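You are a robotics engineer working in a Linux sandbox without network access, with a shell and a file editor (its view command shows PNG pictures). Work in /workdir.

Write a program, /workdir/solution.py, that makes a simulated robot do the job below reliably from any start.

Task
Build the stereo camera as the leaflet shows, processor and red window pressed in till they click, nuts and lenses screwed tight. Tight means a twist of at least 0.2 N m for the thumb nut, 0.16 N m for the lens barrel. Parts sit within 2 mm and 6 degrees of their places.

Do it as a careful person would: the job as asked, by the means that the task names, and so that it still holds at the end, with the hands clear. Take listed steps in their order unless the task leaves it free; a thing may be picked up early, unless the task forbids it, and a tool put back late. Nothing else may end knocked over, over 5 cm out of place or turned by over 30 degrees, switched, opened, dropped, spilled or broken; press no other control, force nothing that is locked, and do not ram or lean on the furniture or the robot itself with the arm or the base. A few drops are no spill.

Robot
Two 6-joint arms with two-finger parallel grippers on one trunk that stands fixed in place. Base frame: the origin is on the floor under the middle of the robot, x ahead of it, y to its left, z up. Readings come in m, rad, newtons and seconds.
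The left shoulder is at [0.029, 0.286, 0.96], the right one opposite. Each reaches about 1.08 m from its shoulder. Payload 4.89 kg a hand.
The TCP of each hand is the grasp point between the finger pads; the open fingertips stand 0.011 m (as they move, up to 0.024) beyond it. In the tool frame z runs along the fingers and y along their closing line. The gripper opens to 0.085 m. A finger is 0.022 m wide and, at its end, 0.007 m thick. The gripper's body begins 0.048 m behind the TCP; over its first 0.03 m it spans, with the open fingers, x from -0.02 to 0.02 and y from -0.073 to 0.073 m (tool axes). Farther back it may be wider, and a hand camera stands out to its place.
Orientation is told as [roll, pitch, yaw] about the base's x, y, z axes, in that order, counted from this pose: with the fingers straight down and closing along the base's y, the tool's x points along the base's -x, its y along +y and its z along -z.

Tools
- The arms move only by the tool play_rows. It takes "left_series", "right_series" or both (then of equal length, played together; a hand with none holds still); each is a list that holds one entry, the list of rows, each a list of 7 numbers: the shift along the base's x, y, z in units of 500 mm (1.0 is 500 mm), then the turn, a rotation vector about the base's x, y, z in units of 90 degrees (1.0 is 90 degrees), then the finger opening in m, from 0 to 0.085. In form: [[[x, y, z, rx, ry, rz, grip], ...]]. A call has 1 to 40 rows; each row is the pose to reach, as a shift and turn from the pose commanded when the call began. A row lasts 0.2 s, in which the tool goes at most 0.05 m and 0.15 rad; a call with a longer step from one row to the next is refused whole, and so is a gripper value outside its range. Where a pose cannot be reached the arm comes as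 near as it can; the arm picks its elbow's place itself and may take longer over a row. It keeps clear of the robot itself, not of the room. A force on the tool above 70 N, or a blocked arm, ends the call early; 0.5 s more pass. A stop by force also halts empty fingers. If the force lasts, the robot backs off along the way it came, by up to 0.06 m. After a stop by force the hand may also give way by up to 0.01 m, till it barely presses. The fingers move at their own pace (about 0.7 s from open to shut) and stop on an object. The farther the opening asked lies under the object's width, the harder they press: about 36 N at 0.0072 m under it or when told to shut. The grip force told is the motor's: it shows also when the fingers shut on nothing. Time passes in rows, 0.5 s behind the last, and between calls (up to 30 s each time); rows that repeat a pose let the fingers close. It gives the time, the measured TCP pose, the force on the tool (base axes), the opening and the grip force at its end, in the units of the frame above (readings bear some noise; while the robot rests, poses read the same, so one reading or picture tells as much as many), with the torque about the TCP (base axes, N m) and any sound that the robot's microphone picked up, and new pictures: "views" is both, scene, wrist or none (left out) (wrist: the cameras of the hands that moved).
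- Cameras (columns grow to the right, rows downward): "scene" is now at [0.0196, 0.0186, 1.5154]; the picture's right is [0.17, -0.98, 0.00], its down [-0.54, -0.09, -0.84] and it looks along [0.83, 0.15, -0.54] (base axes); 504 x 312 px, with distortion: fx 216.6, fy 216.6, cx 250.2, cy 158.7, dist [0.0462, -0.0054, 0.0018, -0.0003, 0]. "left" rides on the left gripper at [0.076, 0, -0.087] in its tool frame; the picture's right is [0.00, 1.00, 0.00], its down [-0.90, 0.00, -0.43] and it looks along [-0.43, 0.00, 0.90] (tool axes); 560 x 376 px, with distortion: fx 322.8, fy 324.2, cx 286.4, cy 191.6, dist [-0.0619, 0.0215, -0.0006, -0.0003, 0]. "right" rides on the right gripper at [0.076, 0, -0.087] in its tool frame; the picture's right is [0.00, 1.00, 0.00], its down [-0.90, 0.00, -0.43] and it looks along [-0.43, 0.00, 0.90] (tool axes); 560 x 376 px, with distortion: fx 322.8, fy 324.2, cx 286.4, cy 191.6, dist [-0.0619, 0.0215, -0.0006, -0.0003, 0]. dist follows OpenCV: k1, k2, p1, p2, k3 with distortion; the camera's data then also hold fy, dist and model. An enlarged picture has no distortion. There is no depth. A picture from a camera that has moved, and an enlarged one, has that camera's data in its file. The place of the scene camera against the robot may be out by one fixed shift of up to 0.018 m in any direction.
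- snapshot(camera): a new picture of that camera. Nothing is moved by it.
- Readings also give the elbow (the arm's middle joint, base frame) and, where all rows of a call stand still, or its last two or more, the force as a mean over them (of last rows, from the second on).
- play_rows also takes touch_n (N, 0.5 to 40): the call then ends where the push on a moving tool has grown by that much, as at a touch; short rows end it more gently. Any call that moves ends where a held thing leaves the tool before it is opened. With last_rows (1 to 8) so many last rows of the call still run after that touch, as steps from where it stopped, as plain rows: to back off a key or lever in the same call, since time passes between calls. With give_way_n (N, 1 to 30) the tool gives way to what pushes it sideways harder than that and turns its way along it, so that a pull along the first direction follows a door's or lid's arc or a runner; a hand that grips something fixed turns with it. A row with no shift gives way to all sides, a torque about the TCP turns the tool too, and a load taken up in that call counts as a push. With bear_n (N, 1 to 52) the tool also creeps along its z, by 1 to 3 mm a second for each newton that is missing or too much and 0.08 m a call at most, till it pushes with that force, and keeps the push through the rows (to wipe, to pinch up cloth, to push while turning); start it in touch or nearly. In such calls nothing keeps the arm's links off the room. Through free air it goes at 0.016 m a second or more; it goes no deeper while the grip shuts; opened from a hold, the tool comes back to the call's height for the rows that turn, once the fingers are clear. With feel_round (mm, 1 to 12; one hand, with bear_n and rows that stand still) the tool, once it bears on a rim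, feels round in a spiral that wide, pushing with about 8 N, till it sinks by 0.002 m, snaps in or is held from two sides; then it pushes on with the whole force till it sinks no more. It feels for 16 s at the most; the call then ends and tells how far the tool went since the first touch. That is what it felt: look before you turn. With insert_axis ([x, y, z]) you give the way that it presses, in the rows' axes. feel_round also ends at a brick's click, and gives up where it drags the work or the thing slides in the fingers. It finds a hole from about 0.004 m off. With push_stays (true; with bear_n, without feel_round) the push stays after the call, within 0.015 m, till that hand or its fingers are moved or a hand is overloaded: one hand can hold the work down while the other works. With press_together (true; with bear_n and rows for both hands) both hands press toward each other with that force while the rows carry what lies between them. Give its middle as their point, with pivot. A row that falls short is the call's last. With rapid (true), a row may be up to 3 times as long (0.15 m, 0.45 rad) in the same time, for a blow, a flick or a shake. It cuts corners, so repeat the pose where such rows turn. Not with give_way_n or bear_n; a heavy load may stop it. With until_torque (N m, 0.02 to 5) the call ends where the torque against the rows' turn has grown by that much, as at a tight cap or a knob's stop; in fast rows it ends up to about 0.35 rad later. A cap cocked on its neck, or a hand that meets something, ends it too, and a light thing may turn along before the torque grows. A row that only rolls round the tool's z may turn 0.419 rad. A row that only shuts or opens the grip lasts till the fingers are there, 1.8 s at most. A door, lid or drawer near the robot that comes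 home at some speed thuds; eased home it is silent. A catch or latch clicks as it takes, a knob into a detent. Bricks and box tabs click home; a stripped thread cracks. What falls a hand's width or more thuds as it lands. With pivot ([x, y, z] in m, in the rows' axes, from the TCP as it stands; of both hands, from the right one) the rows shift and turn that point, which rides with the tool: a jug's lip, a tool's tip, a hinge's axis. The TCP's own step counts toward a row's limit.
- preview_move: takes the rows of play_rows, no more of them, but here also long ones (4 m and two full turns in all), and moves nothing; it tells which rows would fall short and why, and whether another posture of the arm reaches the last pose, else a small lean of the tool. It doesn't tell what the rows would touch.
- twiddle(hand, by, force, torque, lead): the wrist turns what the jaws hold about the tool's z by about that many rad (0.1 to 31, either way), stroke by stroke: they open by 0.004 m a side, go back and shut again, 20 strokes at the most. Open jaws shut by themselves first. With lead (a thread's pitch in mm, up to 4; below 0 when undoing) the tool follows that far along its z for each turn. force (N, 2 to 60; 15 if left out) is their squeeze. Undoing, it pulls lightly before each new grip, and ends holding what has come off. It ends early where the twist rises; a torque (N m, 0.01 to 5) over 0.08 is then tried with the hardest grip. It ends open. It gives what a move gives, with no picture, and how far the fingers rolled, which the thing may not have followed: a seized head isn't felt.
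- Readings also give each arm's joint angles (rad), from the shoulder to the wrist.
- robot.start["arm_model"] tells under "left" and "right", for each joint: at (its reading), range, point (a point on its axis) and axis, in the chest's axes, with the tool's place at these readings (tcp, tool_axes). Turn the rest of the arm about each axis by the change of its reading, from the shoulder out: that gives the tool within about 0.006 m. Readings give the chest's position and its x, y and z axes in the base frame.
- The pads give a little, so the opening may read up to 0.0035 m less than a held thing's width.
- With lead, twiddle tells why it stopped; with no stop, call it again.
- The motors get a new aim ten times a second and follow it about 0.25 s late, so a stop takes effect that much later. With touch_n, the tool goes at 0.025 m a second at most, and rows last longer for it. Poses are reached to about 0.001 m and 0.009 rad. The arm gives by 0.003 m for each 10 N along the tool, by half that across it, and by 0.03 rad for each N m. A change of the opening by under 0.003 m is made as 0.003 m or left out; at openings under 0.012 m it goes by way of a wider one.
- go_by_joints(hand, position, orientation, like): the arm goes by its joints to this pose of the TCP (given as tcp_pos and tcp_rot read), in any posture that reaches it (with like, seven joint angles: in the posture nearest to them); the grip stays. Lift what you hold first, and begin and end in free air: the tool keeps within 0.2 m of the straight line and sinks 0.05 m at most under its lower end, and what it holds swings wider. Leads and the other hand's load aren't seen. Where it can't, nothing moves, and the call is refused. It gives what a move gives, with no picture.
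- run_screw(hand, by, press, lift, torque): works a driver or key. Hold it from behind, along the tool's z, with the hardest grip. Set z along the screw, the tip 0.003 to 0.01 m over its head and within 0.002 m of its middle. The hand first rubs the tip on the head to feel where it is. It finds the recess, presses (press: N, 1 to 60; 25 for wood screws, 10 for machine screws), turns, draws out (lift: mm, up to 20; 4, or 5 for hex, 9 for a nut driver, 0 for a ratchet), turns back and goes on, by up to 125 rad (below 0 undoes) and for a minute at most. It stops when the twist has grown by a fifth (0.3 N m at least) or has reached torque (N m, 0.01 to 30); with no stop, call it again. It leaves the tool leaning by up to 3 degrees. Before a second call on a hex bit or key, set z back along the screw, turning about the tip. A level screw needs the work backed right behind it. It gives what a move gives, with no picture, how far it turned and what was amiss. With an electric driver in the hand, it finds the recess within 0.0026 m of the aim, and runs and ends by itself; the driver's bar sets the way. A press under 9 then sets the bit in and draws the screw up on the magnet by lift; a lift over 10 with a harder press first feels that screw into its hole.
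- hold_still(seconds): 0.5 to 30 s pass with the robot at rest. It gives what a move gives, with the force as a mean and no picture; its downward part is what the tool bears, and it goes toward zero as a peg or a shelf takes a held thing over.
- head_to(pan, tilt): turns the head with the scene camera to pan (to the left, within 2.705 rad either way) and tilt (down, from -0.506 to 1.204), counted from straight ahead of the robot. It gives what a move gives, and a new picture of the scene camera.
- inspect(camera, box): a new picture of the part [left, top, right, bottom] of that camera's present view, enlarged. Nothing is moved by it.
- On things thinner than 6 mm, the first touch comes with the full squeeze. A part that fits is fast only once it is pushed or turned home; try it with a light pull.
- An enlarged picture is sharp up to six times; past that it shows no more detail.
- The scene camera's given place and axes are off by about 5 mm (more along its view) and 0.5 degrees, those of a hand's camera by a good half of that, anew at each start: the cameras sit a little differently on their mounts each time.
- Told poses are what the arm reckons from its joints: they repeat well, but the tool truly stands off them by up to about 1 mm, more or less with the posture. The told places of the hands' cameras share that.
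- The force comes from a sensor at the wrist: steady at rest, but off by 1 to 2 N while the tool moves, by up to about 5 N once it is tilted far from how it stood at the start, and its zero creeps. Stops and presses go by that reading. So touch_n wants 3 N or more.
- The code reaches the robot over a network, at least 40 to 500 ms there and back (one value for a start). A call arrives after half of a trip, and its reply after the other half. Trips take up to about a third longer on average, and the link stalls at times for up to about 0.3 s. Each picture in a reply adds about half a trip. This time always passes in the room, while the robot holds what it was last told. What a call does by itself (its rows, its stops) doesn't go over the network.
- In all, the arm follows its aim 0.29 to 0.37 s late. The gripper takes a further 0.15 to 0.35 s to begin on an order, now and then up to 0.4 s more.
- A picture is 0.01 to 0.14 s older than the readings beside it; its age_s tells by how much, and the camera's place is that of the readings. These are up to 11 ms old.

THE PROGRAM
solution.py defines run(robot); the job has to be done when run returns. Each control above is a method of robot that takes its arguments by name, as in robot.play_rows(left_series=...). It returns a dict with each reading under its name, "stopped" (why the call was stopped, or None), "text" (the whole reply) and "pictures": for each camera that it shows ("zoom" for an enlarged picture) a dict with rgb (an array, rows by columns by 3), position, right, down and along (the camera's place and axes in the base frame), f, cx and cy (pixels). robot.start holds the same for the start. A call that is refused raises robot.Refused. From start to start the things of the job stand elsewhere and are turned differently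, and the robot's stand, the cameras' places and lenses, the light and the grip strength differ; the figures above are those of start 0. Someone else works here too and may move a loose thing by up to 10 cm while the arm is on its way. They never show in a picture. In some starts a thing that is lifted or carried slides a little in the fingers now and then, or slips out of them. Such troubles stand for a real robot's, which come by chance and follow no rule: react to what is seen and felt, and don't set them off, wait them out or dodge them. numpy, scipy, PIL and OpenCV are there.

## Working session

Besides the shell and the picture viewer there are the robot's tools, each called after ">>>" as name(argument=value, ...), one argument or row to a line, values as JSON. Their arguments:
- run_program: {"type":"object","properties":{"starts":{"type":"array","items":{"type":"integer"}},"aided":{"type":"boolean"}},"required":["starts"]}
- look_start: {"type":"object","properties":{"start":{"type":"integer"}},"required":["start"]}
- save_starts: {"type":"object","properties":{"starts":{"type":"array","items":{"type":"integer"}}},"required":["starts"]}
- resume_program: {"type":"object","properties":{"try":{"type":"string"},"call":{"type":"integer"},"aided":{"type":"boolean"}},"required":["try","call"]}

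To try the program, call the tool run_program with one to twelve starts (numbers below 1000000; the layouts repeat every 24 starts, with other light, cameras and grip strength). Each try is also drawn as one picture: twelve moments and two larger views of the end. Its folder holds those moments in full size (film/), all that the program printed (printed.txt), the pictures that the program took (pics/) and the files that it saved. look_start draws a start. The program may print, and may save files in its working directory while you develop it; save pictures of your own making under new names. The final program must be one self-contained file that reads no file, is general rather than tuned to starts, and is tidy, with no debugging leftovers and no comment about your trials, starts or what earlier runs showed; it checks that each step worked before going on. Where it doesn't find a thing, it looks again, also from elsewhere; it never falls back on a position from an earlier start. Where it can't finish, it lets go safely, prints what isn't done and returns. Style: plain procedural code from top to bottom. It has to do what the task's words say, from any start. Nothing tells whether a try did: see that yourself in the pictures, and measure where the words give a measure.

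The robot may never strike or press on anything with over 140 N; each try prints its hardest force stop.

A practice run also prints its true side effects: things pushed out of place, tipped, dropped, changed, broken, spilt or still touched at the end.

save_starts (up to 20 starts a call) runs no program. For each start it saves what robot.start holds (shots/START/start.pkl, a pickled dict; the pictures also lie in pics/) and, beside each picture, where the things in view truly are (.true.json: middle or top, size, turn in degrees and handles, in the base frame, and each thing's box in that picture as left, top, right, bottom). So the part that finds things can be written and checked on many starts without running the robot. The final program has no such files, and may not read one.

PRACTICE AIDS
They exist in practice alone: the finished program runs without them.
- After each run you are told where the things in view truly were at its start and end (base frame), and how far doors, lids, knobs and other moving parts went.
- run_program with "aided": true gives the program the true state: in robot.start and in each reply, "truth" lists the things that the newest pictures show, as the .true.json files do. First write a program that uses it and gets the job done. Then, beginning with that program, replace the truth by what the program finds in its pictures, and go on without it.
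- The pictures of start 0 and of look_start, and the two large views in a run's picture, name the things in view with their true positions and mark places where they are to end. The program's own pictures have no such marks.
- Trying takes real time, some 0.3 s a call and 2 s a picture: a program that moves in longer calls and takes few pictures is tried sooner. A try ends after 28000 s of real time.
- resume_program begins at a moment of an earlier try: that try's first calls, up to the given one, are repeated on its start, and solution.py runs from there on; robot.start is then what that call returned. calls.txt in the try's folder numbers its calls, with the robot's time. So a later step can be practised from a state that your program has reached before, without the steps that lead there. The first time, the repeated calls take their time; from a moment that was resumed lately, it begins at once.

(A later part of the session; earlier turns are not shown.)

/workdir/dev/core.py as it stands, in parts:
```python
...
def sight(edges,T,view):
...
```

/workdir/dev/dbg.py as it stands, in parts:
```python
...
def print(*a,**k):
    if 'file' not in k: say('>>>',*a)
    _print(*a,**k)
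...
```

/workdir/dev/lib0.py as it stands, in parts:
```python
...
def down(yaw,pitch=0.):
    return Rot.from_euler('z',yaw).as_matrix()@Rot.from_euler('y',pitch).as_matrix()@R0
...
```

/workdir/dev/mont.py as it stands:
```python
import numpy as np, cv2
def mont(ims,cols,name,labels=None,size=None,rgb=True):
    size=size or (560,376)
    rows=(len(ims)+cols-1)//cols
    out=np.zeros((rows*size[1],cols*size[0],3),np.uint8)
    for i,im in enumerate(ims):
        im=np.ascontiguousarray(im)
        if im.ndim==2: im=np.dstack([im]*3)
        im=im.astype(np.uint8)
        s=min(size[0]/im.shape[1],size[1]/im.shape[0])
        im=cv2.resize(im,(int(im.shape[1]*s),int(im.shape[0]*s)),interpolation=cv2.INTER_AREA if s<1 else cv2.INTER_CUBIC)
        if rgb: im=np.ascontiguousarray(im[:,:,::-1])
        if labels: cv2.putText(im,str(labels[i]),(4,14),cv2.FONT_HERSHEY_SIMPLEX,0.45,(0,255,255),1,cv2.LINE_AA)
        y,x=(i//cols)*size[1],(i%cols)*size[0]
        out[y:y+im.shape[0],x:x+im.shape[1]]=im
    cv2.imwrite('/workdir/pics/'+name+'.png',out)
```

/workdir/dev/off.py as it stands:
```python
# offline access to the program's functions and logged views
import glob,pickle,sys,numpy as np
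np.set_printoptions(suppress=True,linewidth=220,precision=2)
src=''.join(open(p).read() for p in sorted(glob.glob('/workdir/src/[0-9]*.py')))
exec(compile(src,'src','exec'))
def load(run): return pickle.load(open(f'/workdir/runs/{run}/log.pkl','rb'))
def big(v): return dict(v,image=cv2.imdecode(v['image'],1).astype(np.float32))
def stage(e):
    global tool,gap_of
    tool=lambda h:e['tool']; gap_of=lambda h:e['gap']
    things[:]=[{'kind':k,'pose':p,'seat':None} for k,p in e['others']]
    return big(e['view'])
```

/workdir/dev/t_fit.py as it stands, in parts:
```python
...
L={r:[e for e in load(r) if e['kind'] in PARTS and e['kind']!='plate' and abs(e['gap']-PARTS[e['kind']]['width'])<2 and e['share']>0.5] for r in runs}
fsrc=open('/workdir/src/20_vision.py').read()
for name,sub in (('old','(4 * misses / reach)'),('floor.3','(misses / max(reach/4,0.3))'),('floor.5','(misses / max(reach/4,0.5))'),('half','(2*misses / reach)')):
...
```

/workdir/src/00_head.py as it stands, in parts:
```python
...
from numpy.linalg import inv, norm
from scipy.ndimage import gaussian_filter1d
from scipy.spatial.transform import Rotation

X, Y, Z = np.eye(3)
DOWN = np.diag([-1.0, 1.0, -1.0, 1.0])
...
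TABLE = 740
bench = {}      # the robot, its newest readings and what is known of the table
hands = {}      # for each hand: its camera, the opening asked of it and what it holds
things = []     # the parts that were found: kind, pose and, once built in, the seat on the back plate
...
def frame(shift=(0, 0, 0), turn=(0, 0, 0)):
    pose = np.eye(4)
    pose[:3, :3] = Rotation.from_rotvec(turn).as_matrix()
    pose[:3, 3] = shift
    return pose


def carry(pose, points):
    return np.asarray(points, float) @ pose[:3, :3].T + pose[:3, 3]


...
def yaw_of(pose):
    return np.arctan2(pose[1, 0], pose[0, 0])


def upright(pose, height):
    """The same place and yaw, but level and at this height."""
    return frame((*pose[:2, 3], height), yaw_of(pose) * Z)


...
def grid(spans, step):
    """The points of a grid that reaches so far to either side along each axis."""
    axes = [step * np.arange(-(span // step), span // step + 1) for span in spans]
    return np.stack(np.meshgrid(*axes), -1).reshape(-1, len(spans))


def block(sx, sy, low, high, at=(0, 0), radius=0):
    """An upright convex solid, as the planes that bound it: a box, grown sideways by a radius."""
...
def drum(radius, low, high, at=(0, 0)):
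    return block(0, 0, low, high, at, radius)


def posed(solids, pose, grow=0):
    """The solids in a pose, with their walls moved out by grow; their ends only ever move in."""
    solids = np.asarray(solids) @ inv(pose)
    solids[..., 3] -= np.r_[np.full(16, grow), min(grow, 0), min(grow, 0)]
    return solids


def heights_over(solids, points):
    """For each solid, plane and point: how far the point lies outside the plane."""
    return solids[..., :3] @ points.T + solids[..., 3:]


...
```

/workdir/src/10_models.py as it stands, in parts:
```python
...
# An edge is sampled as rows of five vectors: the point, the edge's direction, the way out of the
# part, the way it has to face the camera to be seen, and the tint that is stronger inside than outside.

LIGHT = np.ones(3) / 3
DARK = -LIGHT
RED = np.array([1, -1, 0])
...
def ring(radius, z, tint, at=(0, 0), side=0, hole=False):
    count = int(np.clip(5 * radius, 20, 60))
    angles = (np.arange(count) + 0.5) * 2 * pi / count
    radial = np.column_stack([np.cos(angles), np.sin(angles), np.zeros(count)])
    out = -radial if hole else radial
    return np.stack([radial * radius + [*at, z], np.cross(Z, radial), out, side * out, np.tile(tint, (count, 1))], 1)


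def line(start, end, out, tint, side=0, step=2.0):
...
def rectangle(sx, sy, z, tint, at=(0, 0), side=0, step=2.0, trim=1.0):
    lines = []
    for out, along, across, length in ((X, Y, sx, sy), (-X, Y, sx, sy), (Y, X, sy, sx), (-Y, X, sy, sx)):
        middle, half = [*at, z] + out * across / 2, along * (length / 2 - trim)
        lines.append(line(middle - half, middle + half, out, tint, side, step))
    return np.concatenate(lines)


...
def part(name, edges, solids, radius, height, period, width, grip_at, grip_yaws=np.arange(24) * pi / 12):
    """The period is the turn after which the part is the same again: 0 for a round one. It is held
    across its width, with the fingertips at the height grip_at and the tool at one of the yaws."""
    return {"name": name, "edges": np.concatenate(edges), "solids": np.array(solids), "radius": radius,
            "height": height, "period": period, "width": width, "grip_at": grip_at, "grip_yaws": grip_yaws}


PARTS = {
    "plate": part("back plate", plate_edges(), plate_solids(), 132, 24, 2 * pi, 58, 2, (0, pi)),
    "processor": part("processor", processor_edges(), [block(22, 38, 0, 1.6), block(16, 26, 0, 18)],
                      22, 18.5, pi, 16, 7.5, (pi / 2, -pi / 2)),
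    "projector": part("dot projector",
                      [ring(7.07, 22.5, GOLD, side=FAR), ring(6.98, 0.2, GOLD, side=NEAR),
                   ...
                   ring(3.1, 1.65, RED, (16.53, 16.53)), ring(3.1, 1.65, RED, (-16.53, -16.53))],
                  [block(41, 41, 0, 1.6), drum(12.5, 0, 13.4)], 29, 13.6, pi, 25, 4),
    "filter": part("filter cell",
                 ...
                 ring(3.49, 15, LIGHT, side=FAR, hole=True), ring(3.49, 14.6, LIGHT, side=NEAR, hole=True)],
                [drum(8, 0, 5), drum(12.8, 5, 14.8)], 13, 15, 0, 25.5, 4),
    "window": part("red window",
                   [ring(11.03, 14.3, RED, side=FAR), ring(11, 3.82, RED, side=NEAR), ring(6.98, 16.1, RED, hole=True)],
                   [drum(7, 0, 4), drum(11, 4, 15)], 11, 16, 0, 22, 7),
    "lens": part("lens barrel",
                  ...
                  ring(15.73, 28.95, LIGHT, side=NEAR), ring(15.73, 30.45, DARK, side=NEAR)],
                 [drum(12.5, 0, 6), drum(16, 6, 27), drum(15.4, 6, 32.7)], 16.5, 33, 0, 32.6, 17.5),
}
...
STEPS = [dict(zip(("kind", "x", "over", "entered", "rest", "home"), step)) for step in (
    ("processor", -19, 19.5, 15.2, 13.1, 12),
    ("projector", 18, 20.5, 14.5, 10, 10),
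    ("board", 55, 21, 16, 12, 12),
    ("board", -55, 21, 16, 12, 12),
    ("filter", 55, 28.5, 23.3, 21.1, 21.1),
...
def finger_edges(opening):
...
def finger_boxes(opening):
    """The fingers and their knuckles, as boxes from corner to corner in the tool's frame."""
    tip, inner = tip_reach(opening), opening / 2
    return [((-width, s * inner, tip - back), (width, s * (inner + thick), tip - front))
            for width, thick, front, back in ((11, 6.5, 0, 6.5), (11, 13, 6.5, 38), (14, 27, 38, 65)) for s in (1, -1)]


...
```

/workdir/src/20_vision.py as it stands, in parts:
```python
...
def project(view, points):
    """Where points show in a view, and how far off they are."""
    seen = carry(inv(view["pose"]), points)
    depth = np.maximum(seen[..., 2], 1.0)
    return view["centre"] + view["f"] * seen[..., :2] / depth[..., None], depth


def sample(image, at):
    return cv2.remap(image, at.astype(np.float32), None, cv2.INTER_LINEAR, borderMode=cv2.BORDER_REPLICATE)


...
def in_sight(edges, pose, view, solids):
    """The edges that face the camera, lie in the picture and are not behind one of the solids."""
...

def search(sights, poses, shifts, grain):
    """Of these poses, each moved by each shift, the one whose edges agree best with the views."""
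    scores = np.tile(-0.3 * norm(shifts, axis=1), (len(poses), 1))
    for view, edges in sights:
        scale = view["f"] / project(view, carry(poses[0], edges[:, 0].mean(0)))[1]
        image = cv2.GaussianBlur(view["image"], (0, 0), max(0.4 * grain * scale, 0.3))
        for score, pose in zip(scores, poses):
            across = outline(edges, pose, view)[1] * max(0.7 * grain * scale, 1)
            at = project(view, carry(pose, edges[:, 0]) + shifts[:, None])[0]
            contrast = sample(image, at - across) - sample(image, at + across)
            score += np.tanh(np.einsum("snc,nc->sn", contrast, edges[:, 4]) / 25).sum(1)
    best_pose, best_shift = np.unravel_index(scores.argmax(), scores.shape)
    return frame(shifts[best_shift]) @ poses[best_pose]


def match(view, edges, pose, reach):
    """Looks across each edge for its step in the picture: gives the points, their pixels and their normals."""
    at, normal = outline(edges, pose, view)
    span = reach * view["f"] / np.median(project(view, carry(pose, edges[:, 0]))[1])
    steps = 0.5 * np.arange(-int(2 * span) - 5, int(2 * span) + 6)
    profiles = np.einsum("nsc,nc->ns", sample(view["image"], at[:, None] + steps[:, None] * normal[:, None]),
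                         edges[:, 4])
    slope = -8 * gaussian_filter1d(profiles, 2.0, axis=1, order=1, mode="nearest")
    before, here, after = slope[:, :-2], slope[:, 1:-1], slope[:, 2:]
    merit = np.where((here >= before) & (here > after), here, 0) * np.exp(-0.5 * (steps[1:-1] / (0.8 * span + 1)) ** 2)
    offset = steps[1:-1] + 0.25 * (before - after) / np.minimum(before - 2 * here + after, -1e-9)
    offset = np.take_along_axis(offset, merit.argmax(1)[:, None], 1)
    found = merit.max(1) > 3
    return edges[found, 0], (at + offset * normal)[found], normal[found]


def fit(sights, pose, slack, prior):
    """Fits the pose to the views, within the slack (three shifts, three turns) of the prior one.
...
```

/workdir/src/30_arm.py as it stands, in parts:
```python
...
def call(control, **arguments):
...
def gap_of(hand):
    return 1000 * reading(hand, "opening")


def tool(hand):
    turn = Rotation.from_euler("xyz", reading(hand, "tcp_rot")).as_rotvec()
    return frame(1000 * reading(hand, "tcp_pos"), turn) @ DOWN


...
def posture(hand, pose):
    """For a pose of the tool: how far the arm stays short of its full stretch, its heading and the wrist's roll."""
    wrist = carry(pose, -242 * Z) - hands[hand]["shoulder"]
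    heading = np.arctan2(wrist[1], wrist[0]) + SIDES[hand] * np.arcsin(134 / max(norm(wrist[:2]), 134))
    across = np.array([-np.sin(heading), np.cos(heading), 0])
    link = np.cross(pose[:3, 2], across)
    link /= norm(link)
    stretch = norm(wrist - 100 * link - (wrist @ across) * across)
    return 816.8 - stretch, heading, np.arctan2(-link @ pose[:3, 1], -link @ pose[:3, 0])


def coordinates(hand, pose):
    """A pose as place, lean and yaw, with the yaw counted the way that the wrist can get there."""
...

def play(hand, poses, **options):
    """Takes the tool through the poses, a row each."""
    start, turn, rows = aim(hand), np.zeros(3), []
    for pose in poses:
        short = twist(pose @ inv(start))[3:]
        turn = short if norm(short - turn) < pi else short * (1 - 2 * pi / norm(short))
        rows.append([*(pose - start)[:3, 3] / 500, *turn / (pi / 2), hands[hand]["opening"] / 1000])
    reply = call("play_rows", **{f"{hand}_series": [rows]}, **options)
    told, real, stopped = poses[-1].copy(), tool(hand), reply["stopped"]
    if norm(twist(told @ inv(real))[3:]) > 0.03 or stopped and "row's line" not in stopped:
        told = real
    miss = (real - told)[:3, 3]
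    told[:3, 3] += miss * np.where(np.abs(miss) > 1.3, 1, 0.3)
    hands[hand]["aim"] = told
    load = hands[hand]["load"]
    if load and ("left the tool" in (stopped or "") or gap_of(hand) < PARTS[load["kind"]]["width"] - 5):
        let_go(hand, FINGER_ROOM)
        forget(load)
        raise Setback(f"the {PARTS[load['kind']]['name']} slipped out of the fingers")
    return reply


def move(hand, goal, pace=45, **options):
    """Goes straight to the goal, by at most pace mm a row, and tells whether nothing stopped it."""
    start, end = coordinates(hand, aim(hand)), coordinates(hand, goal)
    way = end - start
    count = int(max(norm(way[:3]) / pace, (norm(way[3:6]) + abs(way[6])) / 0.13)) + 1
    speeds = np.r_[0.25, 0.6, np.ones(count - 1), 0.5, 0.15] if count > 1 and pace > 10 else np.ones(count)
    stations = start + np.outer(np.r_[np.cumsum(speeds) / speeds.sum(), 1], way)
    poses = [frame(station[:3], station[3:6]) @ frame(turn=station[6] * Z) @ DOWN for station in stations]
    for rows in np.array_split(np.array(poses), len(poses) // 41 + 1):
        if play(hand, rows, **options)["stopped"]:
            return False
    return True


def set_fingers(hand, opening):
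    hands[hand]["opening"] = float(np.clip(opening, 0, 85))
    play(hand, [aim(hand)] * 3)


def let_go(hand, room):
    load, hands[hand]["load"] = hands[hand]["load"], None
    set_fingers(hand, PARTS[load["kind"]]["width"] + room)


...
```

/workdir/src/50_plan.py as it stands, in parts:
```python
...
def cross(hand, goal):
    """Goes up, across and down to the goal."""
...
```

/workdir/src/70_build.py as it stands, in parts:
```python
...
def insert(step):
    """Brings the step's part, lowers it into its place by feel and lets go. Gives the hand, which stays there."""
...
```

```bash
cd /workdir; rm -rf src_old3; cp -r src src_old3; python3 - <<'E'
import re
def sub(path,a,b,n=1):
    s=open(path).read(); assert s.count(a)>=1,(path,a); 
    if n==1: assert s.count(a)==1,(path,a,s.count(a))
    open(path,'w').write(s.replace(a,b))
H='src/00_head.py'
sub(H,'''from scipy.ndimage import gaussian_filter1d
''','''from scipy.ndimage import gaussian_filter1d
from scipy.sparse.csgraph import shortest_path
''')
sub(H,'''def posed(solids, pose, grow=0):''','''def ends_of(solid):
    """The heights of a solid's bottom and top."""
    return solid[17, 3], -solid[16, 3]


def width_of(solid, direction):
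    return -2 * solid[np.argmax(solid[:, :3] @ direction), 3]


def corners_of(solid):
    walls = np.stack([solid[:16], np.roll(solid[:16], 1, 0)], 1)
    return [(x, y, z) for x, y in np.linalg.solve(walls[..., :2], -walls[..., 3:])[..., 0] for z in ends_of(solid)]


def posed(solids, pose, grow=0):''')
M='src/10_models.py'
sub(M,'''# part, the way it has to face the camera to be seen, and the tint that is stronger inside than outside.

''','''# part, the way it has to face the camera to be seen, and the tint that is stronger inside than outside.

ANY = np.zeros(3)
''')
sub(M,'''    """The period is the turn after which the part is the same again: 0 for a round one. It is held
    across its width, with the fingertips at the height grip_at and the tool at one of the yaws."""
    return {"name": name, "edges": np.concatenate(edges), "solids": np.array(solids), "radius": radius,
            "height": height, "period": period, "width": width, "grip_at": grip_at, "grip_yaws": grip_yaws}
''','''    """The first two edges are the part's outline, the others are marks on it. The period is the turn after which
    it is the same again: 0 for a round one. It is held by its first solid, across its width, with the fingertips
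    at the height grip_at and the tool at one of the yaws."""
    return {"name": name, "edges": np.concatenate(edges), "marks": np.concatenate(edges[2:]), "tint": edges[0][0, 4],
            "solids": np.array(solids), "corners": np.concatenate([corners_of(solid) for solid in solids]),
            "radius": radius, "height": height, "period": period, "long": radius > 100,
            "width": width, "grip_at": grip_at, "grip_yaws": grip_yaws}
''')
sub(M,'[block(22, 38, 0, 1.6), block(16, 26, 0, 18)]','[block(16, 26, 1.6, 18), block(22, 38, 0, 1.6)]')
sub(M,'[block(41, 41, 0, 1.6), drum(12.5, 0, 13.4)]','[drum(12.5, 0, 13.4), block(41, 41, 0, 1.6)]')
sub(M,'[drum(8, 0, 5), drum(12.8, 5, 14.8)]','[drum(12.8, 5, 14.8), drum(8, 0, 5)]')
sub(M,'[drum(7, 0, 4), drum(11, 4, 15)]','[drum(11, 4, 15), drum(7, 0, 4)]')
sub(M,'[drum(12.5, 0, 6), drum(16, 6, 27), drum(15.4, 6, 32.7)]','[drum(16, 6, 32.5), drum(12.5, 0, 6)]')
sub(M,'''                 [drum(16, 6, 32.5), drum(12.5, 0, 6)], 16.5, 33, 0, 32.6, 17.5),
}

''','''                 [drum(16, 6, 32.5), drum(12.5, 0, 6)], 16.5, 33, 0, 32.6, 17.5),
}
TUMBLING = ("processor", "projector", "filter", "nut", "window", "lens")


def contour(kind, pose, eye):
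    """The edges to look for: the part's own while its top faces up, else the rims and flanks of its solids."""
    model = PARTS[kind]
    if pose[2, 2] > 0.84 or kind not in TUMBLING:
        return model["edges"]
    side, edges = np.cross(Z, carry(inv(pose), eye)), [model["marks"]]
    for solid in model["solids"]:
        sx, sy, (low, high) = width_of(solid, X), width_of(solid, Y), ends_of(solid)
        if model["period"]:
            edges += [rectangle(sx, sy, z, ANY) for z in (low, high)]
            flanks = [(s * sx * X + t * sy * Y) / 2 for s in (1, -1) for t in (1, -1)]
        else:
            edges += [ring(sx / 2 - 0.2, z, ANY) for z in (low + 0.2, high - 0.2)]
            flanks = [s * sx / 2 * side / norm(side) for s in (1, -1)]
        edges += [line(flank + low * Z, flank + high * Z, flank / norm(flank), ANY, step=1.3) for flank in flanks]
    return np.concatenate(edges)

''')
V='src/20_vision.py'
sub(V,'''def search(sights, poses, shifts, grain):
    """Of these poses, each moved by each shift, the one whose edges agree best with the views."""''','''def strength(change, edges):
    """How well a change of colour from outside to inside speaks for each edge."""
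    return np.where(edges[:, 4].any(1), np.einsum("snc,nc->sn", change, edges[:, 4]), norm(change, axis=2) / 1.7)


def search(sights, poses, shifts, grain):
    """Of these poses, each moved by each shift, the one whose edges agree best with the views, and its score."""''')
sub(V,'''            contrast = sample(image, at - across) - sample(image, at + across)
            score += np.tanh(np.einsum("snc,nc->sn", contrast, edges[:, 4]) / 25).sum(1)
''','''            change = sample(image, at - across) - sample(image, at + across)
            score += np.sum(np.tanh(strength(change, edges) / 25) - 0.4, 1)
''')
sub(V,'return frame(shifts[best_shift]) @ poses[best_pose]','return frame(shifts[best_shift]) @ poses[best_pose], scores.max()')
sub(V,'''    profiles = np.einsum("nsc,nc->ns", sample(view["image"], at[:, None] + steps[:, None] * normal[:, None]),
                         edges[:, 4])
    slope = -8 * gaussian_filter1d(profiles, 2.0, axis=1, order=1, mode="nearest")
''','''    profiles = sample(view["image"], at + steps[:, None, None] * normal)
    slope = strength(-8 * gaussian_filter1d(profiles, 2.0, axis=0, order=1, mode="nearest"), edges).T
''')
sub(V,'found = merit.max(1) > 3','found = merit.max(1) > np.where(edges[:, 4].any(1), 3, 6)')
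A='src/30_arm.py'
sub(A,'''    """For a pose of the tool: how far the arm stays short of its full stretch, its heading and the wrist's roll."""''',
'''    """For a pose of the tool: how far the arm stays short of its full stretch and of the table, its heading
    and the wrist's roll."""''')
sub(A,'''    stretch = norm(wrist - 100 * link - (wrist @ across) * across)
    return 816.8 - stretch, heading, np.arctan2(-link @ pose[:3, 1], -link @ pose[:3, 0])
''','''    joint = wrist - 100 * link - (wrist @ across) * across
    slack = min(816.8 - norm(joint), joint[2] + hands[hand]["shoulder"][2] - TABLE - 100)
    return slack, heading, np.arctan2(-link @ pose[:3, 1], -link @ pose[:3, 0])
''')
sub(A,'''def play(hand, poses, **options):''','''def pose_at(station):
    """The pose that has these coordinates."""
    return frame(station[:3], station[3:6]) @ frame(turn=station[6] * Z) @ DOWN


def play(hand, poses, **options):''')
sub(A,'''    poses = [frame(station[:3], station[3:6]) @ frame(turn=station[6] * Z) @ DOWN for station in stations]
''','''    poses = [pose_at(station) for station in stations]
''')
sub(A,'''        forget(load)
        raise''','''        lose(load)
        raise''')
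sub(A,'''    set_fingers(hand, PARTS[load["kind"]]["width"] + room)''','''    set_fingers(hand, max(PARTS[load["kind"]]["width"], gap_of(hand)) + room)''')
E
cat > src/40_look.py <<'E'
# ---------------------------------------------------------------- Keeping track of the parts

CELL = 10
CELLS = grid((400, 700, 0), CELL).reshape(141, 81, 3) + (800, 0, TABLE)     # the map of the table, a row for each y


def cells_at(points):
    """The columns and rows of the map at these points."""
    cells = np.round((points[..., :2] - CELLS[0, 0, :2]) / CELL)
    return np.clip(cells, 0, np.array(CELLS.shape[1::-1]) - 1).astype(np.int32)


def name_of(thing):
    return PARTS[thing["kind"]]["name"]


def height_of(thing):
    return thing["pose"][2, 3] - TABLE


def hull(thing):
    return carry(thing["pose"], PARTS[thing["kind"]]["corners"])


def distance_to(thing, points):
    """How near the points come to the thing, seen from above."""
    footprint = cv2.convexHull(hull(thing)[:, :2].astype(np.float32))
    return min(-cv2.pointPolygonTest(footprint, point[:2].tolist(), True) for point in points)


def block_out(bare, thing):
    cv2.fillConvexPoly(bare, cv2.convexHull(cells_at(hull(thing))), 0)


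def forget(thing):
    things[:] = [other for other in things if other is not thing]


def lose(thing):
    """Notes that it is no longer known how the thing lies, and where to look for it."""
    forget(thing)
    block_out(bench["bare"], thing)
    bench["lost"][thing["kind"]] = thing["pose"]


def loose(kind):
    return [thing for thing in things if thing["kind"] == kind and thing["seat"] is None]


def built(kind, x):
    """The part of this kind that sits at this place along the back plate, if there is one."""
    return next((thing for thing in things if thing["kind"] == kind and thing["seat"] is not None
                 and abs(thing["seat"][0, 3] - x) < 10), None)


def missing(kind):
    return sum(thing["kind"] == kind for thing in things) < max(1, sum(step["kind"] == kind for step in STEPS))


def fallen(thing):
    """Whether the thing is loose, but does not stand upright on the table."""
    return thing["seat"] is None and (thing["pose"][2, 2] < 0.99 or height_of(thing) > 3)


def update(thing, pose):
    """Notes the thing's pose. The back plate and all that is built in go together."""
    thing["pose"] = pose
    if thing["seat"] is not None:
        bench["work"] = pose @ inv(thing["seat"])
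        for other in things:
            if other["seat"] is not None:
                other["pose"] = bench["work"] @ other["seat"]


def solids_around(thing=None):
    solids = [posed(PARTS[other["kind"]]["solids"], other["pose"]) for other in things if other is not thing]
    return np.concatenate([np.zeros((0, 18, 4)), *solids])


# ---------------------------------------------------------------- Looking closely

def zoom(hand, point, radius):
    """An enlarged view from the hand's camera that shows at least the radius around the point."""
    camera, size = dict(hands[hand], pose=tool(hand) @ hands[hand]["mount"]), hands[hand]["size"]
    at, depth = project(camera, point)
    half = size * np.clip(radius * camera["f"] / depth / size[1], 1 / 12, 1 / 2)
    at = np.clip(at, half, size - half)
    picture = call("inspect", camera=hand, box=[int(edge) for edge in (*at - half, *at + half)])["pictures"]["zoom"]
    fingers = [block(abs(b[0] - a[0]), abs(b[1] - a[1]), a[2], b[2], ((a[0] + b[0]) / 2, (a[1] + b[1]) / 2))
               for a, b in finger_boxes(gap_of(hand))]
    return {"image": cv2.GaussianBlur(picture["rgb"].astype(np.float32), (0, 0), 0.8), "pose": camera["pose"],
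            "f": picture["f"], "centre": np.array([picture["cx"], picture["cy"]]),
            "fingers": posed(fingers, tool(hand), 0.7)}


def close_up(hand, thing, margin):
    model = PARTS[thing["kind"]]
    radius = min(model["radius"] + model["height"] / 4 + margin, 70)
    return zoom(hand, carry(thing["pose"], model["height"] / 2 * Z), radius)


def calibrate(hand):
    """Finds how the camera really sits on the hand from where it sees the fingers, and tells whether it could."""
    pose, edges = tool(hand), finger_edges(gap_of(hand))
    views = [zoom(hand, carry(pose, (0, 46 * s, -8)), 24) for s in (1, -1)]
    sights = [(view, in_sight(edges, pose, view, np.zeros((0, 1, 4)))) for view in views]
    shifts = grid((8, 8, 16), 1) @ views[0]["pose"][:3, :3].T
    seen = search([(view, edges[::2]) for view, edges in sights], [pose], shifts, 1)[0]
    seen, share = fit(sights, seen, (10, 10, 10, 0.01, 0.01, 0.01), seen)
    if share > 0.7:
        hands[hand]["mount"] = inv(seen) @ views[0]["pose"]
    return share > 0.7


def shown(thing, pose, view):
    """Those edges of the thing that the view should show if it had this pose."""
    solids = [posed(PARTS[thing["kind"]]["solids"], pose, -0.7), view["fingers"]]
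    for other in things:
        if other is not thing:
            joined = thing["seat"] is not None and other["seat"] is not None
            place = pose @ inv(thing["seat"]) @ other["seat"] if joined else other["pose"]
            solids.append(posed(PARTS[other["kind"]]["solids"], place, 1.2))
    return in_sight(contour(thing["kind"], pose, view["pose"][:3, 3]), pose, view, np.concatenate(solids))


def measure(thing, view, pose, span, swing=0.1, rise=0.3, tilt=0.004):
    """Fits the thing to the view, after a search of span mm and swing rad around the pose. Rise and tilt tell
    how unsure its height and level are. Gives its pose and the share of the edges that bear it out."""
    swing = swing if PARTS[thing["kind"]]["period"] else 0
    slack = (3, 3, rise, tilt, tilt, 0.1 if swing else 1e-4)
    for grain in (4, 2, 1, 0):
        edges = shown(thing, pose, view)
        if len(edges) < 12:
            return pose, 0
        if grain and span > grain ** 2 - 2:
            step = grain / norm(edges[:, 0, :2], axis=1).max()
            poses = [pose @ frame(turn=turn * Z) for turn in grid([swing], step)]
            pose = search([(view, edges[::grain])], poses, grid((span, span, 0), grain), grain)[0]
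            span, swing = min(span, grain), min(swing, step)
    return fit([(view, edges)], pose, slack, pose)


def locate(thing, view, span=8, swing=0.1):
    """Measures the thing near where it should stand, and tells whether it is there."""
    level = TABLE if thing["seat"] is None else TABLE + thing["seat"][2, 3]
    pose, share = measure(thing, view, upright(thing["pose"], level), span, swing)
    if share > 0.55:
        update(thing, pose)
    return share > 0.55


E
cat > src/45_survey.py <<'E'
# ---------------------------------------------------------------- Finding the parts that stand on the table

def off_table(image):
    """Which pixels do not show the table's green."""
    logs = np.log(image + 10)
    tint, light = logs[..., ::2] - logs[..., 1:2], logs[..., 1]
    green = (tint[..., 0] < -0.08) & (tint[..., 1] < 0) & (image[..., 1] > 50)
    if green.mean() < 0.02:
        return np.ones(green.shape, bool)
    return (norm(tint - np.median(tint[green], 0), axis=2) > 0.11) | (light < np.median(light[green]) - 0.8)


def silhouette(view, thing, margin):
    at, depth = project(view, hull(thing))
    shape, border = np.zeros(view["image"].shape[:2], np.uint8), cv2.convexHull(at.round().astype(np.int32))
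    if depth.min() > 30:
        cv2.fillConvexPoly(shape, border, 1)
        cv2.polylines(shape, [border], True, 1, 1 + int(2 * margin * view["f"] / depth.mean()))
    return shape > 0


def on_level(view, pixels, level):
    """The points at this height that the pixels show."""
    rays = np.column_stack([(pixels - view["centre"]) / view["f"], np.ones(len(pixels))]) @ view["pose"][:3, :3].T
    return view["pose"][:3, 3] + rays * (level - view["pose"][2, 3]) / np.minimum(rays[:, 2:], -0.1)


def extent(view, blob):
    """The pose of a blob, with x along its longer side, and its length."""
    points = on_level(view, np.argwhere(blob)[:, ::-1], TABLE + 10)
    middle, sides, angle = cv2.minAreaRect(points[:, :2].astype(np.float32))
    return frame((*middle, TABLE + 10), (np.radians(angle) + (sides[0] < sides[1]) * pi / 2) * Z), max(sides)


def identify(hand, view, place, length):
    """The upright part that makes a blob of this length at this place in the view, if there is one."""
    if 200 < length < 330:
        guesses = [(kind, yaw_of(place) + flip, 0.1) for kind in ("plate", "cover") for flip in (0, pi)]
    elif 10 < length < 85:
        guesses = [(kind, yaw, pi / 4 + 0.1) for kind, model in PARTS.items()
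                   if 0.2 < model["radius"] / length < 1.2 for yaw in np.arange(0, model["period"] or 1, pi / 2)]
    else:
        return None
    closer, middle = zoom(hand, place[:3, 3], length / 2 + 12), project(view, place[:3, 3])[0]
    best, found = 0.76, None
    for kind, yaw, swing in guesses:
        thing = {"kind": kind, "seat": None}
        guess = frame(on_level(view, middle[None], TABLE + PARTS[kind]["height"] / 2)[0], yaw * Z)
        thing["pose"], share = measure(thing, closer, upright(guess, TABLE), 10, swing)
        if share > best:
            best, found = share, thing
    return found


def look_around(hand):
    """Brings what is known of the parts and of the bare table up to date with all that the hand's camera shows.
    Gives the places where something lies that is no upright part."""
    view = zoom(hand, tool(hand)[:3, 3], np.inf)
    taken = off_table(view["image"])
    for thing in [thing for thing in things if thing["seat"] is None]:
        shape = silhouette(view, thing, 0)
        whole = shape.sum() > 30 and not shape[[0, -1]].any() and not shape[:, [0, -1]].any()
        if whole and taken[shape].mean() < 0.15:
            forget(thing)
    strange, places = np.zeros_like(taken), []
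    while True:
        for thing in things:
            taken &= ~silhouette(view, thing, 6)
        count, labels, boxes, _ = cv2.connectedComponentsWithStats((taken & ~strange).astype(np.uint8))
        whole = np.all((boxes[:, :2] > 0) & (boxes[:, :2] + boxes[:, 2:4] < taken.shape[::-1]), 1)
        blobs = [label for label in range(1, count) if whole[label] and boxes[label, 4] > 25]
        if not blobs:
            break
        blob = labels == max(blobs, key=lambda label: boxes[label, 4])
        place, length = extent(view, blob)
        found = identify(hand, view, place, length)
        if found and not any(norm((found["pose"] - thing["pose"])[:2, 3]) < 12 for thing in things):
            things.append(found)
        else:
            strange |= blob
            if 10 < length < 330 and place[0, 3] < 1080 and abs(place[1, 3]) < 570:
                places.append(place)
    at = project(view, CELLS)[0]
    state = sample(np.where(strange, 1, np.where(taken, 0, 2)).astype(np.float32), at)
    inside = np.all((at > 2) & (at < np.array(taken.shape[::-1]) - 3), 2)
    bench["bare"][inside & (state == 2)] = 1
    bench["bare"][inside & (state == 1)] = 0
    return places


# ---------------------------------------------------------------- Making out a part that has fallen

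def likely_points(kind, views, place):
    """Up to three points around the place, outside the known parts, at which all the views show the part's tint."""
    model = PARTS[kind]
    if model["long"]:
        return [np.r_[place[:2, 3], TABLE + 32]]
    points = grid((80, 80, 32), 4) + (*place[:2, 3], TABLE + 36)
    votes = np.where(np.all(heights_over(solids_around(), points).max(1) > 2, 0), np.inf, 0)
    for view in views:
        at, depth = project(view, points)
        size, tinted = min(model["radius"], 14) * view["f"] / depth.mean(), view["image"] @ model["tint"]
        spots = cv2.GaussianBlur(tinted, (0, 0), 0.5 * size) - cv2.GaussianBlur(tinted, (0, 0), 2 * size)
        votes = np.minimum(votes, cv2.remap(spots, at[None].astype(np.float32), None, cv2.INTER_LINEAR)[0])
    found = []
    while len(found) < 3 and votes.max() > 6:
        found.append(points[votes.argmax()])
        votes[norm(points - found[-1], axis=1) < 20] = 0
    return found


def slanted(kind, yaw):
    """The attitudes of a part that lies top up, level or propped on something; a long one keeps about its yaw."""
    model = PARTS[kind]
    if model["long"]:
        yaws = [yaw + flip + swing for flip in (0, pi) for swing in grid([0.3], 0.06)[:, 0]]
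    else:
        yaws = np.arange(0, model["period"] or 0.1, 0.3)
    most = np.array([0.45, min(0.45, 12 / model["radius"]), 0])
    slants = [np.zeros(3)] + [most * frame(turn=way * pi / 3 * Z)[:3, 0] for way in range(6)]
    return [frame(turn=yaw * Z) @ frame(turn=slant) for yaw in yaws for slant in slants]


def tumbled(kind):
    """The attitudes of a part that leans far over, lies on its side or is upside down."""
    period, ways = PARTS[kind]["period"], np.arange(18) * pi / 9
    return [frame(turn=way * Z) @ frame(turn=tilt * Y) @ frame(turn=yaw * Z)
            for tilt in (0.8, pi / 2, pi) for way in ways[:None if tilt < pi else 9 if period else 1]
            for yaw in np.arange(0, period or 0.1, pi / 2)]


def best_attitude(thing, views, point, attitudes, grain):
    """Tries the thing in each attitude around the point. Gives the pose that fits the views best, and its share."""
    model, starts, fits = PARTS[thing["kind"]], [], []
    span = np.clip(model["radius"] / 2, 6, 20)
    shifts, skip = grid((span, span, 16 if model["long"] else 9), grain), 1 + int(model["radius"] / 25)
    for attitude in attitudes:
        pose = frame(point) @ attitude @ frame(-model["height"] / 2 * Z)
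        sights = [(view, shown(thing, pose, view)[::skip]) for view in views]
        starts.append(search([sight for sight in sights if len(sight[1])], [pose], shifts, grain))
    for pose, _ in sorted(starts, key=lambda start: -start[1])[:6]:
        for _ in range(3):
            sights = [(view, edges) for view in views if len(edges := shown(thing, pose, view)) > 8]
            if len(sights) < 2:
                break
            pose, share = fit(sights, pose, (5, 5, 5, 0.15, 0.15, 0.15 if model["period"] else 1e-4), pose)
        else:
            fits.append(((share - 0.25) * sum(len(edges) for _, edges in sights), pose, share))
    return max(fits, key=lambda entry: entry[0], default=(0, None, 0))[1:]


def make_out(kind, views, place):
    """The part of this kind that the views show around the place, however it lies, if there is one."""
    thing, fits = {"kind": kind, "seat": None}, []
    for point in likely_points(kind, views, place):
        grain = np.clip(PARTS[kind]["radius"] / 8, 2, 4)
        fits.append(best_attitude(thing, views, point, slanted(kind, yaw_of(place)), grain))
        if fits[-1][1] < 0.72 and kind in TUMBLING:
            fits.append(best_attitude(thing, views, point, tumbled(kind), 1.5))
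    pose, share = max(fits, key=lambda entry: entry[1], default=(None, 0))
    return dict(thing, pose=pose) if share > 0.35 else None


E
cat > dev/t_fall.py <<'E'
exec(open('/workdir/dev/off.py').read())
import time
sys.path.insert(0,'/workdir/dev')
from mont import mont
NAMES={'processor':'processor','projector':'dot','board':'sensor','filter':'filter','nut':'thumb','window':'projector w','lens':'lens'}
_ba=best_attitude; FITS=[]
def best_attitude(thing,views,point,att,grain):
    r=_ba(thing,views,point,att,grain); FITS.append((point,*r)); return r
def tiltof(q): return np.degrees(np.arccos(np.clip(q[2,2],-1,1)))
if __name__=='__main__':
  ims=[];names=[]; rng=np.random.default_rng(0)
  for d in sys.argv[2:]:
    for i,e in enumerate(pickle.load(open(f'/workdir/runs/{d}/drops.pkl','rb'))):
        things[:]=e['things']; kind=e['kind']; views=[]
        for v,tl in e['views']:
            fingers = [block(abs(b[0] - a[0]), abs(b[1] - a[1]), a[2], b[2], ((a[0] + b[0]) / 2, (a[1] + b[1]) / 2)) for a, b in finger_boxes(85)]
            views.append(dict(big(v),fingers=posed(fingers,tl,0.7)))
        tr=[t for t in e['truth'] if t['name'].startswith(NAMES[kind]) and not any(norm(1000*np.array(t['centre'][:2])-o['pose'][:2,3])<8 for o in things) and abs(1000*np.array(t['centre'][:2])-e['at'][:2]).max()<85]
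        t0=time.time(); FITS.clear(); th=make_out(kind,views,frame(e['at']))
        cs=[1000*np.array(t['centre']) for t in tr]; mid=PARTS[kind]['height']/2*Z
        err=lambda q: min([norm(carry(q,mid)-c) for c in cs]+[99])
        true=[int(t.get('tilt',0)) for t in tr]
        ok=(not tr) if th is None else err(th['pose'])<3 and any(abs(tiltof(th['pose'])-t)<10 for t in true)
        print(d[-2:],i,'%-9s'%kind,'%2.0fs'%(time.time()-t0),'ok ' if ok else 'BAD',true,' '.join('%s(%.2f t%.0f e%.1f)'%('*' if th and q is th['pose'] else '',s,tiltof(q),err(q)) for p,q,s in FITS if q is not None),flush=True)
        if not ok:
            c0=cs[0] if cs else carry(th['pose'],mid)
            for v in views:
                x,y=project(v,c0)[0].astype(int); x=np.clip(x,50,510); y=np.clip(y,50,326); im=cv2.resize(v['image'][y-50:y+50,x-50:x+50].astype(np.uint8),None,fx=2.2,fy=2.2,interpolation=cv2.INTER_CUBIC)
                if th:
                  for p in project(v,carry(th['pose'],shown(th,th['pose'],v)[:,0]))[0]: cv2.circle(im,tuple((((p-[x-50,y-50])+0.5)*2.2*16-8).astype(int)),12,(255,255,0),-1,cv2.LINE_AA,4)
                ims.append(im[:,:,::-1]); names.append(f"{d[-2:]}.{i}")
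  if ims: mont(ims,9,sys.argv[1],names,size=(220,220),rgb=False)
E
export OMP_NUM_THREADS=1 OPENBLAS_NUM_THREADS=1
(python3 dev/t_fall.py m1 032_start25 032_start27 032_start28 > /tmp/f1.txt 2>&1 &  python3 dev/t_fall.py m2 032_start30 032_start32 032_start33 > /tmp/f2.txt 2>&1; wait); cat /tmp/f1.txt /tmp/f2.txt
```

```text
Still running in the background as job /tmp/bash_jobs.1000/76c7e6f0ccf3 (pid 5619).
```

```bash
cat /tmp/f1.txt /tmp/f2.txt
```

```text
25 0 window    19s BAD [] *(0.36 t7 e99.0) (0.24 t172 e99.0) (0.22 t35 e99.0) (0.33 t84 e99.0) (0.19 t30 e99.0) (0.30 t94 e99.0)
25 1 nut       22s BAD [90] (0.29 t25 e3.8) *(0.46 t87 e4.6) (0.31 t27 e12.0) (0.33 t88 e19.2) (0.24 t28 e20.8) (0.23 t178 e18.9)
25 2 projector 25s ok  [] 
25 3 filter     9s BAD [] *(0.91 t1 e99.0) (0.91 t1 e99.0) (0.14 t21 e99.0) (0.39 t73 e99.0)
25 4 nut       34s BAD [180] (0.34 t27 e99.0) (0.24 t42 e99.0) (0.41 t26 e99.0) (0.23 t43 e99.0) *(0.47 t26 e99.0) (0.26 t42 e99.0)
25 5 board     17s ok  [16] (0.96 t16 e1.4) (0.79 t16 e1.5) *(0.96 t16 e1.4)
25 6 lens      48s BAD [180] *(0.47 t16 e1.7) (0.41 t179 e5.6) (0.35 t22 e7.6) (0.31 t46 e11.1) (0.33 t21 e10.1) (0.29 t47 e12.8)
25 7 processor 65s ok  [21] *(0.95 t22 e0.8) (0.95 t22 e0.8) (0.66 t7 e2.4) (0.35 t44 e14.2)
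27 0 lens      44s ok  [180] (0.51 t5 e4.8) *(0.55 t179 e1.7) (0.34 t26 e10.4) (0.30 t87 e10.5) (0.31 t26 e67.0) (0.28 t50 e72.2)
27 1 window    28s ok  [39] (0.69 t36 e1.4) *(0.69 t37 e1.6) (0.69 t36 e1.2) (0.32 t42 e9.9) (0.38 t35 e8.6) (0.28 t173 e17.2)
27 2 filter    17s BAD [] (0.41 t36 e99.0) (0.41 t94 e99.0) (0.13 t6 e99.0) *(0.54 t77 e99.0) (0.22 t31 e99.0) (0.42 t91 e99.0)
27 3 projector 14s ok  [0] *(0.95 t0 e1.3) (0.26 t26 e20.9) (0.30 t42 e18.0) (0.34 t4 e14.6) (0.39 t39 e7.1)
27 4 board     19s ok  [0] (0.94 t1 e1.3) *(0.94 t1 e1.3) (0.94 t1 e1.3)
27 5 processor 19s ok  [0] (0.94 t2 e1.0) *(0.94 t2 e1.0) (0.94 t2 e1.0)
27 6 nut       34s BAD [0] (0.34 t15 e70.6) (0.32 t82 e70.0) (0.36 t30 e97.5) *(0.41 t49 e91.8) (0.26 t31 e68.2) (0.26 t84 e65.4)
27 7 board     21s ok  [9] *(0.88 t10 e0.6) (0.35 t18 e4.6) (0.48 t17 e3.2)
27 8 lens      47s ok  [90] (0.31 t4 e4.1) (0.48 t90 e0.5) (0.29 t27 e12.0) *(0.50 t90 e0.5) (0.26 t22 e28.9) (0.26 t42 e22.0)
27 9 nut       21s BAD [180] *(0.70 t4 e4.7) (0.67 t179 e1.1) (0.26 t34 e22.0) (0.31 t171 e16.4) (0.27 t32 e99.0) (0.34 t44 e99.0)
28 0 board     23s ok  [0] *(0.97 t1 e0.8) (0.20 t24 e12.1) (0.97 t1 e0.8)
28 1 window    28s ok  [180] (0.61 t4 e3.4) *(0.76 t178 e1.7) (0.61 t4 e3.4) (0.76 t178 e1.7) (0.22 t7 e31.2) (0.27 t98 e25.3)
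28 2 nut       22s BAD [90] *(0.59 t17 e99.0) (0.43 t172 e99.0) (0.34 t32 e99.0) (0.32 t89 e99.0) (0.52 t22 e99.0) (0.46 t33 e99.0)
28 3 filter     3s ok  [] 
28 4 lens      20s ok  [0] (0.84 t0 e0.6) *(0.84 t0 e0.6) (0.35 t3 e13.1) (0.31 t179 e11.4)
28 5 filter    14s ok  [0] *(0.97 t0 e0.8) (0.24 t11 e20.9) (0.31 t34 e13.9) (0.20 t24 e83.3) (0.37 t79 e83.0)
28 6 projector  4s ok  [] 
28 7 board     16s ok  [0] *(0.98 t1 e1.1) (0.29 t34 e10.8) (0.98 t1 e1.1)
28 8 processor 16s ok  [13] *(0.82 t13 e1.0) (0.82 t13 e1.0) (0.77 t14 e0.9)
30 0 lens      44s ok  [90] (0.29 t23 e4.3) *(0.43 t89 e1.2) (0.33 t26 e9.5) (0.33 t87 e5.0) (0.23 t24 e33.0) (0.23 t46 e19.7)
30 1 nut       23s ok  [] 
30 2 filter    18s BAD [180] (0.47 t21 e99.0) (0.42 t176 e99.0) (0.42 t18 e99.0) (0.44 t176 e99.0) *(0.69 t4 e0.7) (0.66 t7 e1.5)
30 3 board     16s ok  [12] *(0.93 t12 e0.8) (0.25 t37 e15.6) (0.93 t12 e0.8)
30 4 board     23s ok  [26] (0.76 t27 e0.6) (0.30 t31 e10.3) *(0.76 t27 e0.6)
30 5 filter    20s BAD [180, 180] (0.52 t8 e99.0) (0.47 t40 e99.0) (0.37 t8 e99.0) (0.54 t175 e99.0) *(0.94 t2 e0.6)
30 6 projector  9s BAD [] *(0.41 t17 e99.0) (0.38 t50 e99.0)
30 7 processor 18s ok  [0] (0.97 t1 e0.6) (0.97 t1 e0.6) *(0.97 t1 e0.6)
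30 8 lens      52s ok  [90] (0.37 t21 e3.5) *(0.59 t88 e1.3) (0.27 t19 e8.9) (0.34 t86 e11.6) (0.28 t25 e14.8) (0.35 t87 e4.6)
30 9 nut        2s ok  [] 
32 0 window    28s ok  [90] (0.30 t12 e2.8) *(0.61 t91 e0.7) (0.30 t31 e4.5) (0.37 t89 e6.7) (0.20 t39 e17.5) (0.33 t90 e13.4)
32 1 nut       19s ok  [0] (0.31 t41 e97.2) (0.27 t55 e95.2) *(0.99 t0 e0.7) (0.25 t33 e99.0) (0.25 t91 e99.0)
32 2 board     23s ok  [0] (0.37 t10 e4.3) (0.23 t34 e19.3) *(0.79 t1 e0.6)
32 3 lens      47s BAD [90] (0.27 t2 e76.1) (0.28 t46 e78.8) (0.31 t25 e80.1) (0.24 t46 e73.5) (0.32 t22 e5.2) (0.35 t92 e1.3)
32 4 projector  9s ok  [0] (0.93 t1 e0.3) *(0.94 t1 e0.3) (0.25 t22 e22.1) (0.34 t48 e32.8)
32 5 processor 21s ok  [0] *(0.97 t1 e0.9) (0.93 t1 e0.9) (0.97 t1 e0.9)
32 6 filter    13s ok  [0] *(0.89 t1 e0.7) (0.28 t3 e57.4) (0.41 t97 e57.4) (0.23 t34 e54.3) (0.36 t171 e69.0)
32 7 nut       29s BAD [17] (0.26 t24 e23.3) *(0.45 t32 e24.4) (0.17 t25 e40.4) (0.19 t51 e34.2) (0.29 t29 e55.2) (0.19 t90 e53.9)
32 8 board     22s ok  [11] (0.24 t24 e16.7) *(0.97 t11 e0.9) (0.97 t11 e0.9)
32 9 lens      48s ok  [90] (0.30 t22 e10.7) *(0.52 t89 e1.0) (0.29 t25 e6.6) (0.33 t89 e6.5) (0.21 t27 e29.8) (0.23 t53 e24.7)
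33 0 board     20s ok  [0] *(0.94 t1 e1.3) (0.21 t25 e18.2) (0.92 t1 e1.2)
33 1 filter    22s ok  [90] (0.23 t17 e10.5) *(0.64 t91 e1.1) (0.21 t36 e14.0) (0.36 t86 e15.3) (0.23 t30 e8.4) (0.39 t94 e16.0)
33 2 projector 11s ok  [0] *(0.90 t1 e0.4) (0.90 t1 e0.4) (0.26 t7 e23.3) (0.29 t177 e20.5)
33 3 window    17s ok  [180] (0.49 t6 e2.4) *(0.67 t178 e0.8) (0.22 t23 e10.8) (0.25 t171 e10.8)
33 4 filter    15s BAD [90, 180] (0.26 t23 e4.0) (0.61 t88 e1.3) (0.17 t31 e25.5) (0.31 t87 e13.5) *(0.98 t0 e0.9)
33 5 nut       23s ok  [] (0.30 t23 e99.0) (0.33 t49 e99.0) (0.18 t26 e99.0) (0.28 t48 e99.0) (0.23 t27 e99.0) (0.31 t50 e99.0)
33 6 lens      21s ok  [0] *(0.93 t0 e0.6) (0.91 t1 e0.7) (0.42 t1 e4.5) (0.29 t95 e9.5)
33 7 board     19s ok  [17] (0.75 t16 e0.9) *(0.77 t16 e0.9) (0.40 t25 e2.0)
33 8 lens      44s ok  [180] (0.43 t4 e0.8) *(0.50 t180 e1.4) (0.36 t6 e7.4) (0.32 t174 e10.3) (0.30 t31 e42.1) (0.28 t48 e46.4)
```

```bash
cd /workdir; cat > /tmp/t2.py <<'E'
exec(open('/workdir/dev/off.py').read())
sys.path.insert(0,'/workdir/dev')
from mont import mont
ims=[];names=[]
for d,i in (('25',1),('25',4),('27',6),('28',2),('32',7),('33',5)):
    e=pickle.load(open(f'/workdir/runs/032_start{d}/drops.pkl','rb'))[i]
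    tr=[1000*np.array(t['centre']) for t in e['truth'] if t['name'].startswith('thumb')]
    print(d,i,e['at'],tr,[t['kind'] for t in e['things'] if t['kind']=='nut'])
    for v,tl in e['views']:
        v=big(v); im=v['image'].astype(np.uint8).copy()
        for c in tr: cv2.circle(im,tuple(project(v,c)[0].astype(int)),38,(255,255,0),1)
        ims.append(im); names.append(f'{d}.{i}')
mont(ims,3,'m1',names,size=(448,300))
E
python3 /tmp/t2.py
```

```text
25 1 [ 732.2  -196.27  770.2 ] [array([1026.,  198.,  747.]), array([ 716., -201.,  753.])] ['nut']
25 4 [1022.16  199.62  770.54] [array([ 716., -201.,  753.]), array([969., 223., 747.])] []
27 6 [673.36  84.53 769.91] [array([763., 432., 747.]), array([656.,  74., 747.])] ['nut']
28 2 [ 730.63 -154.36  770.05] [array([737., 302., 747.]), array([ 676., -160.,  753.])] ['nut']
32 7 [854.39 165.65 770.32] [array([ 869., -128.,  747.]), array([835., 169., 749.])] []
33 5 [628.77  69.7  770.42] [array([744., 393., 747.]), array([460.,  15.,   7.])] ['nut']
```

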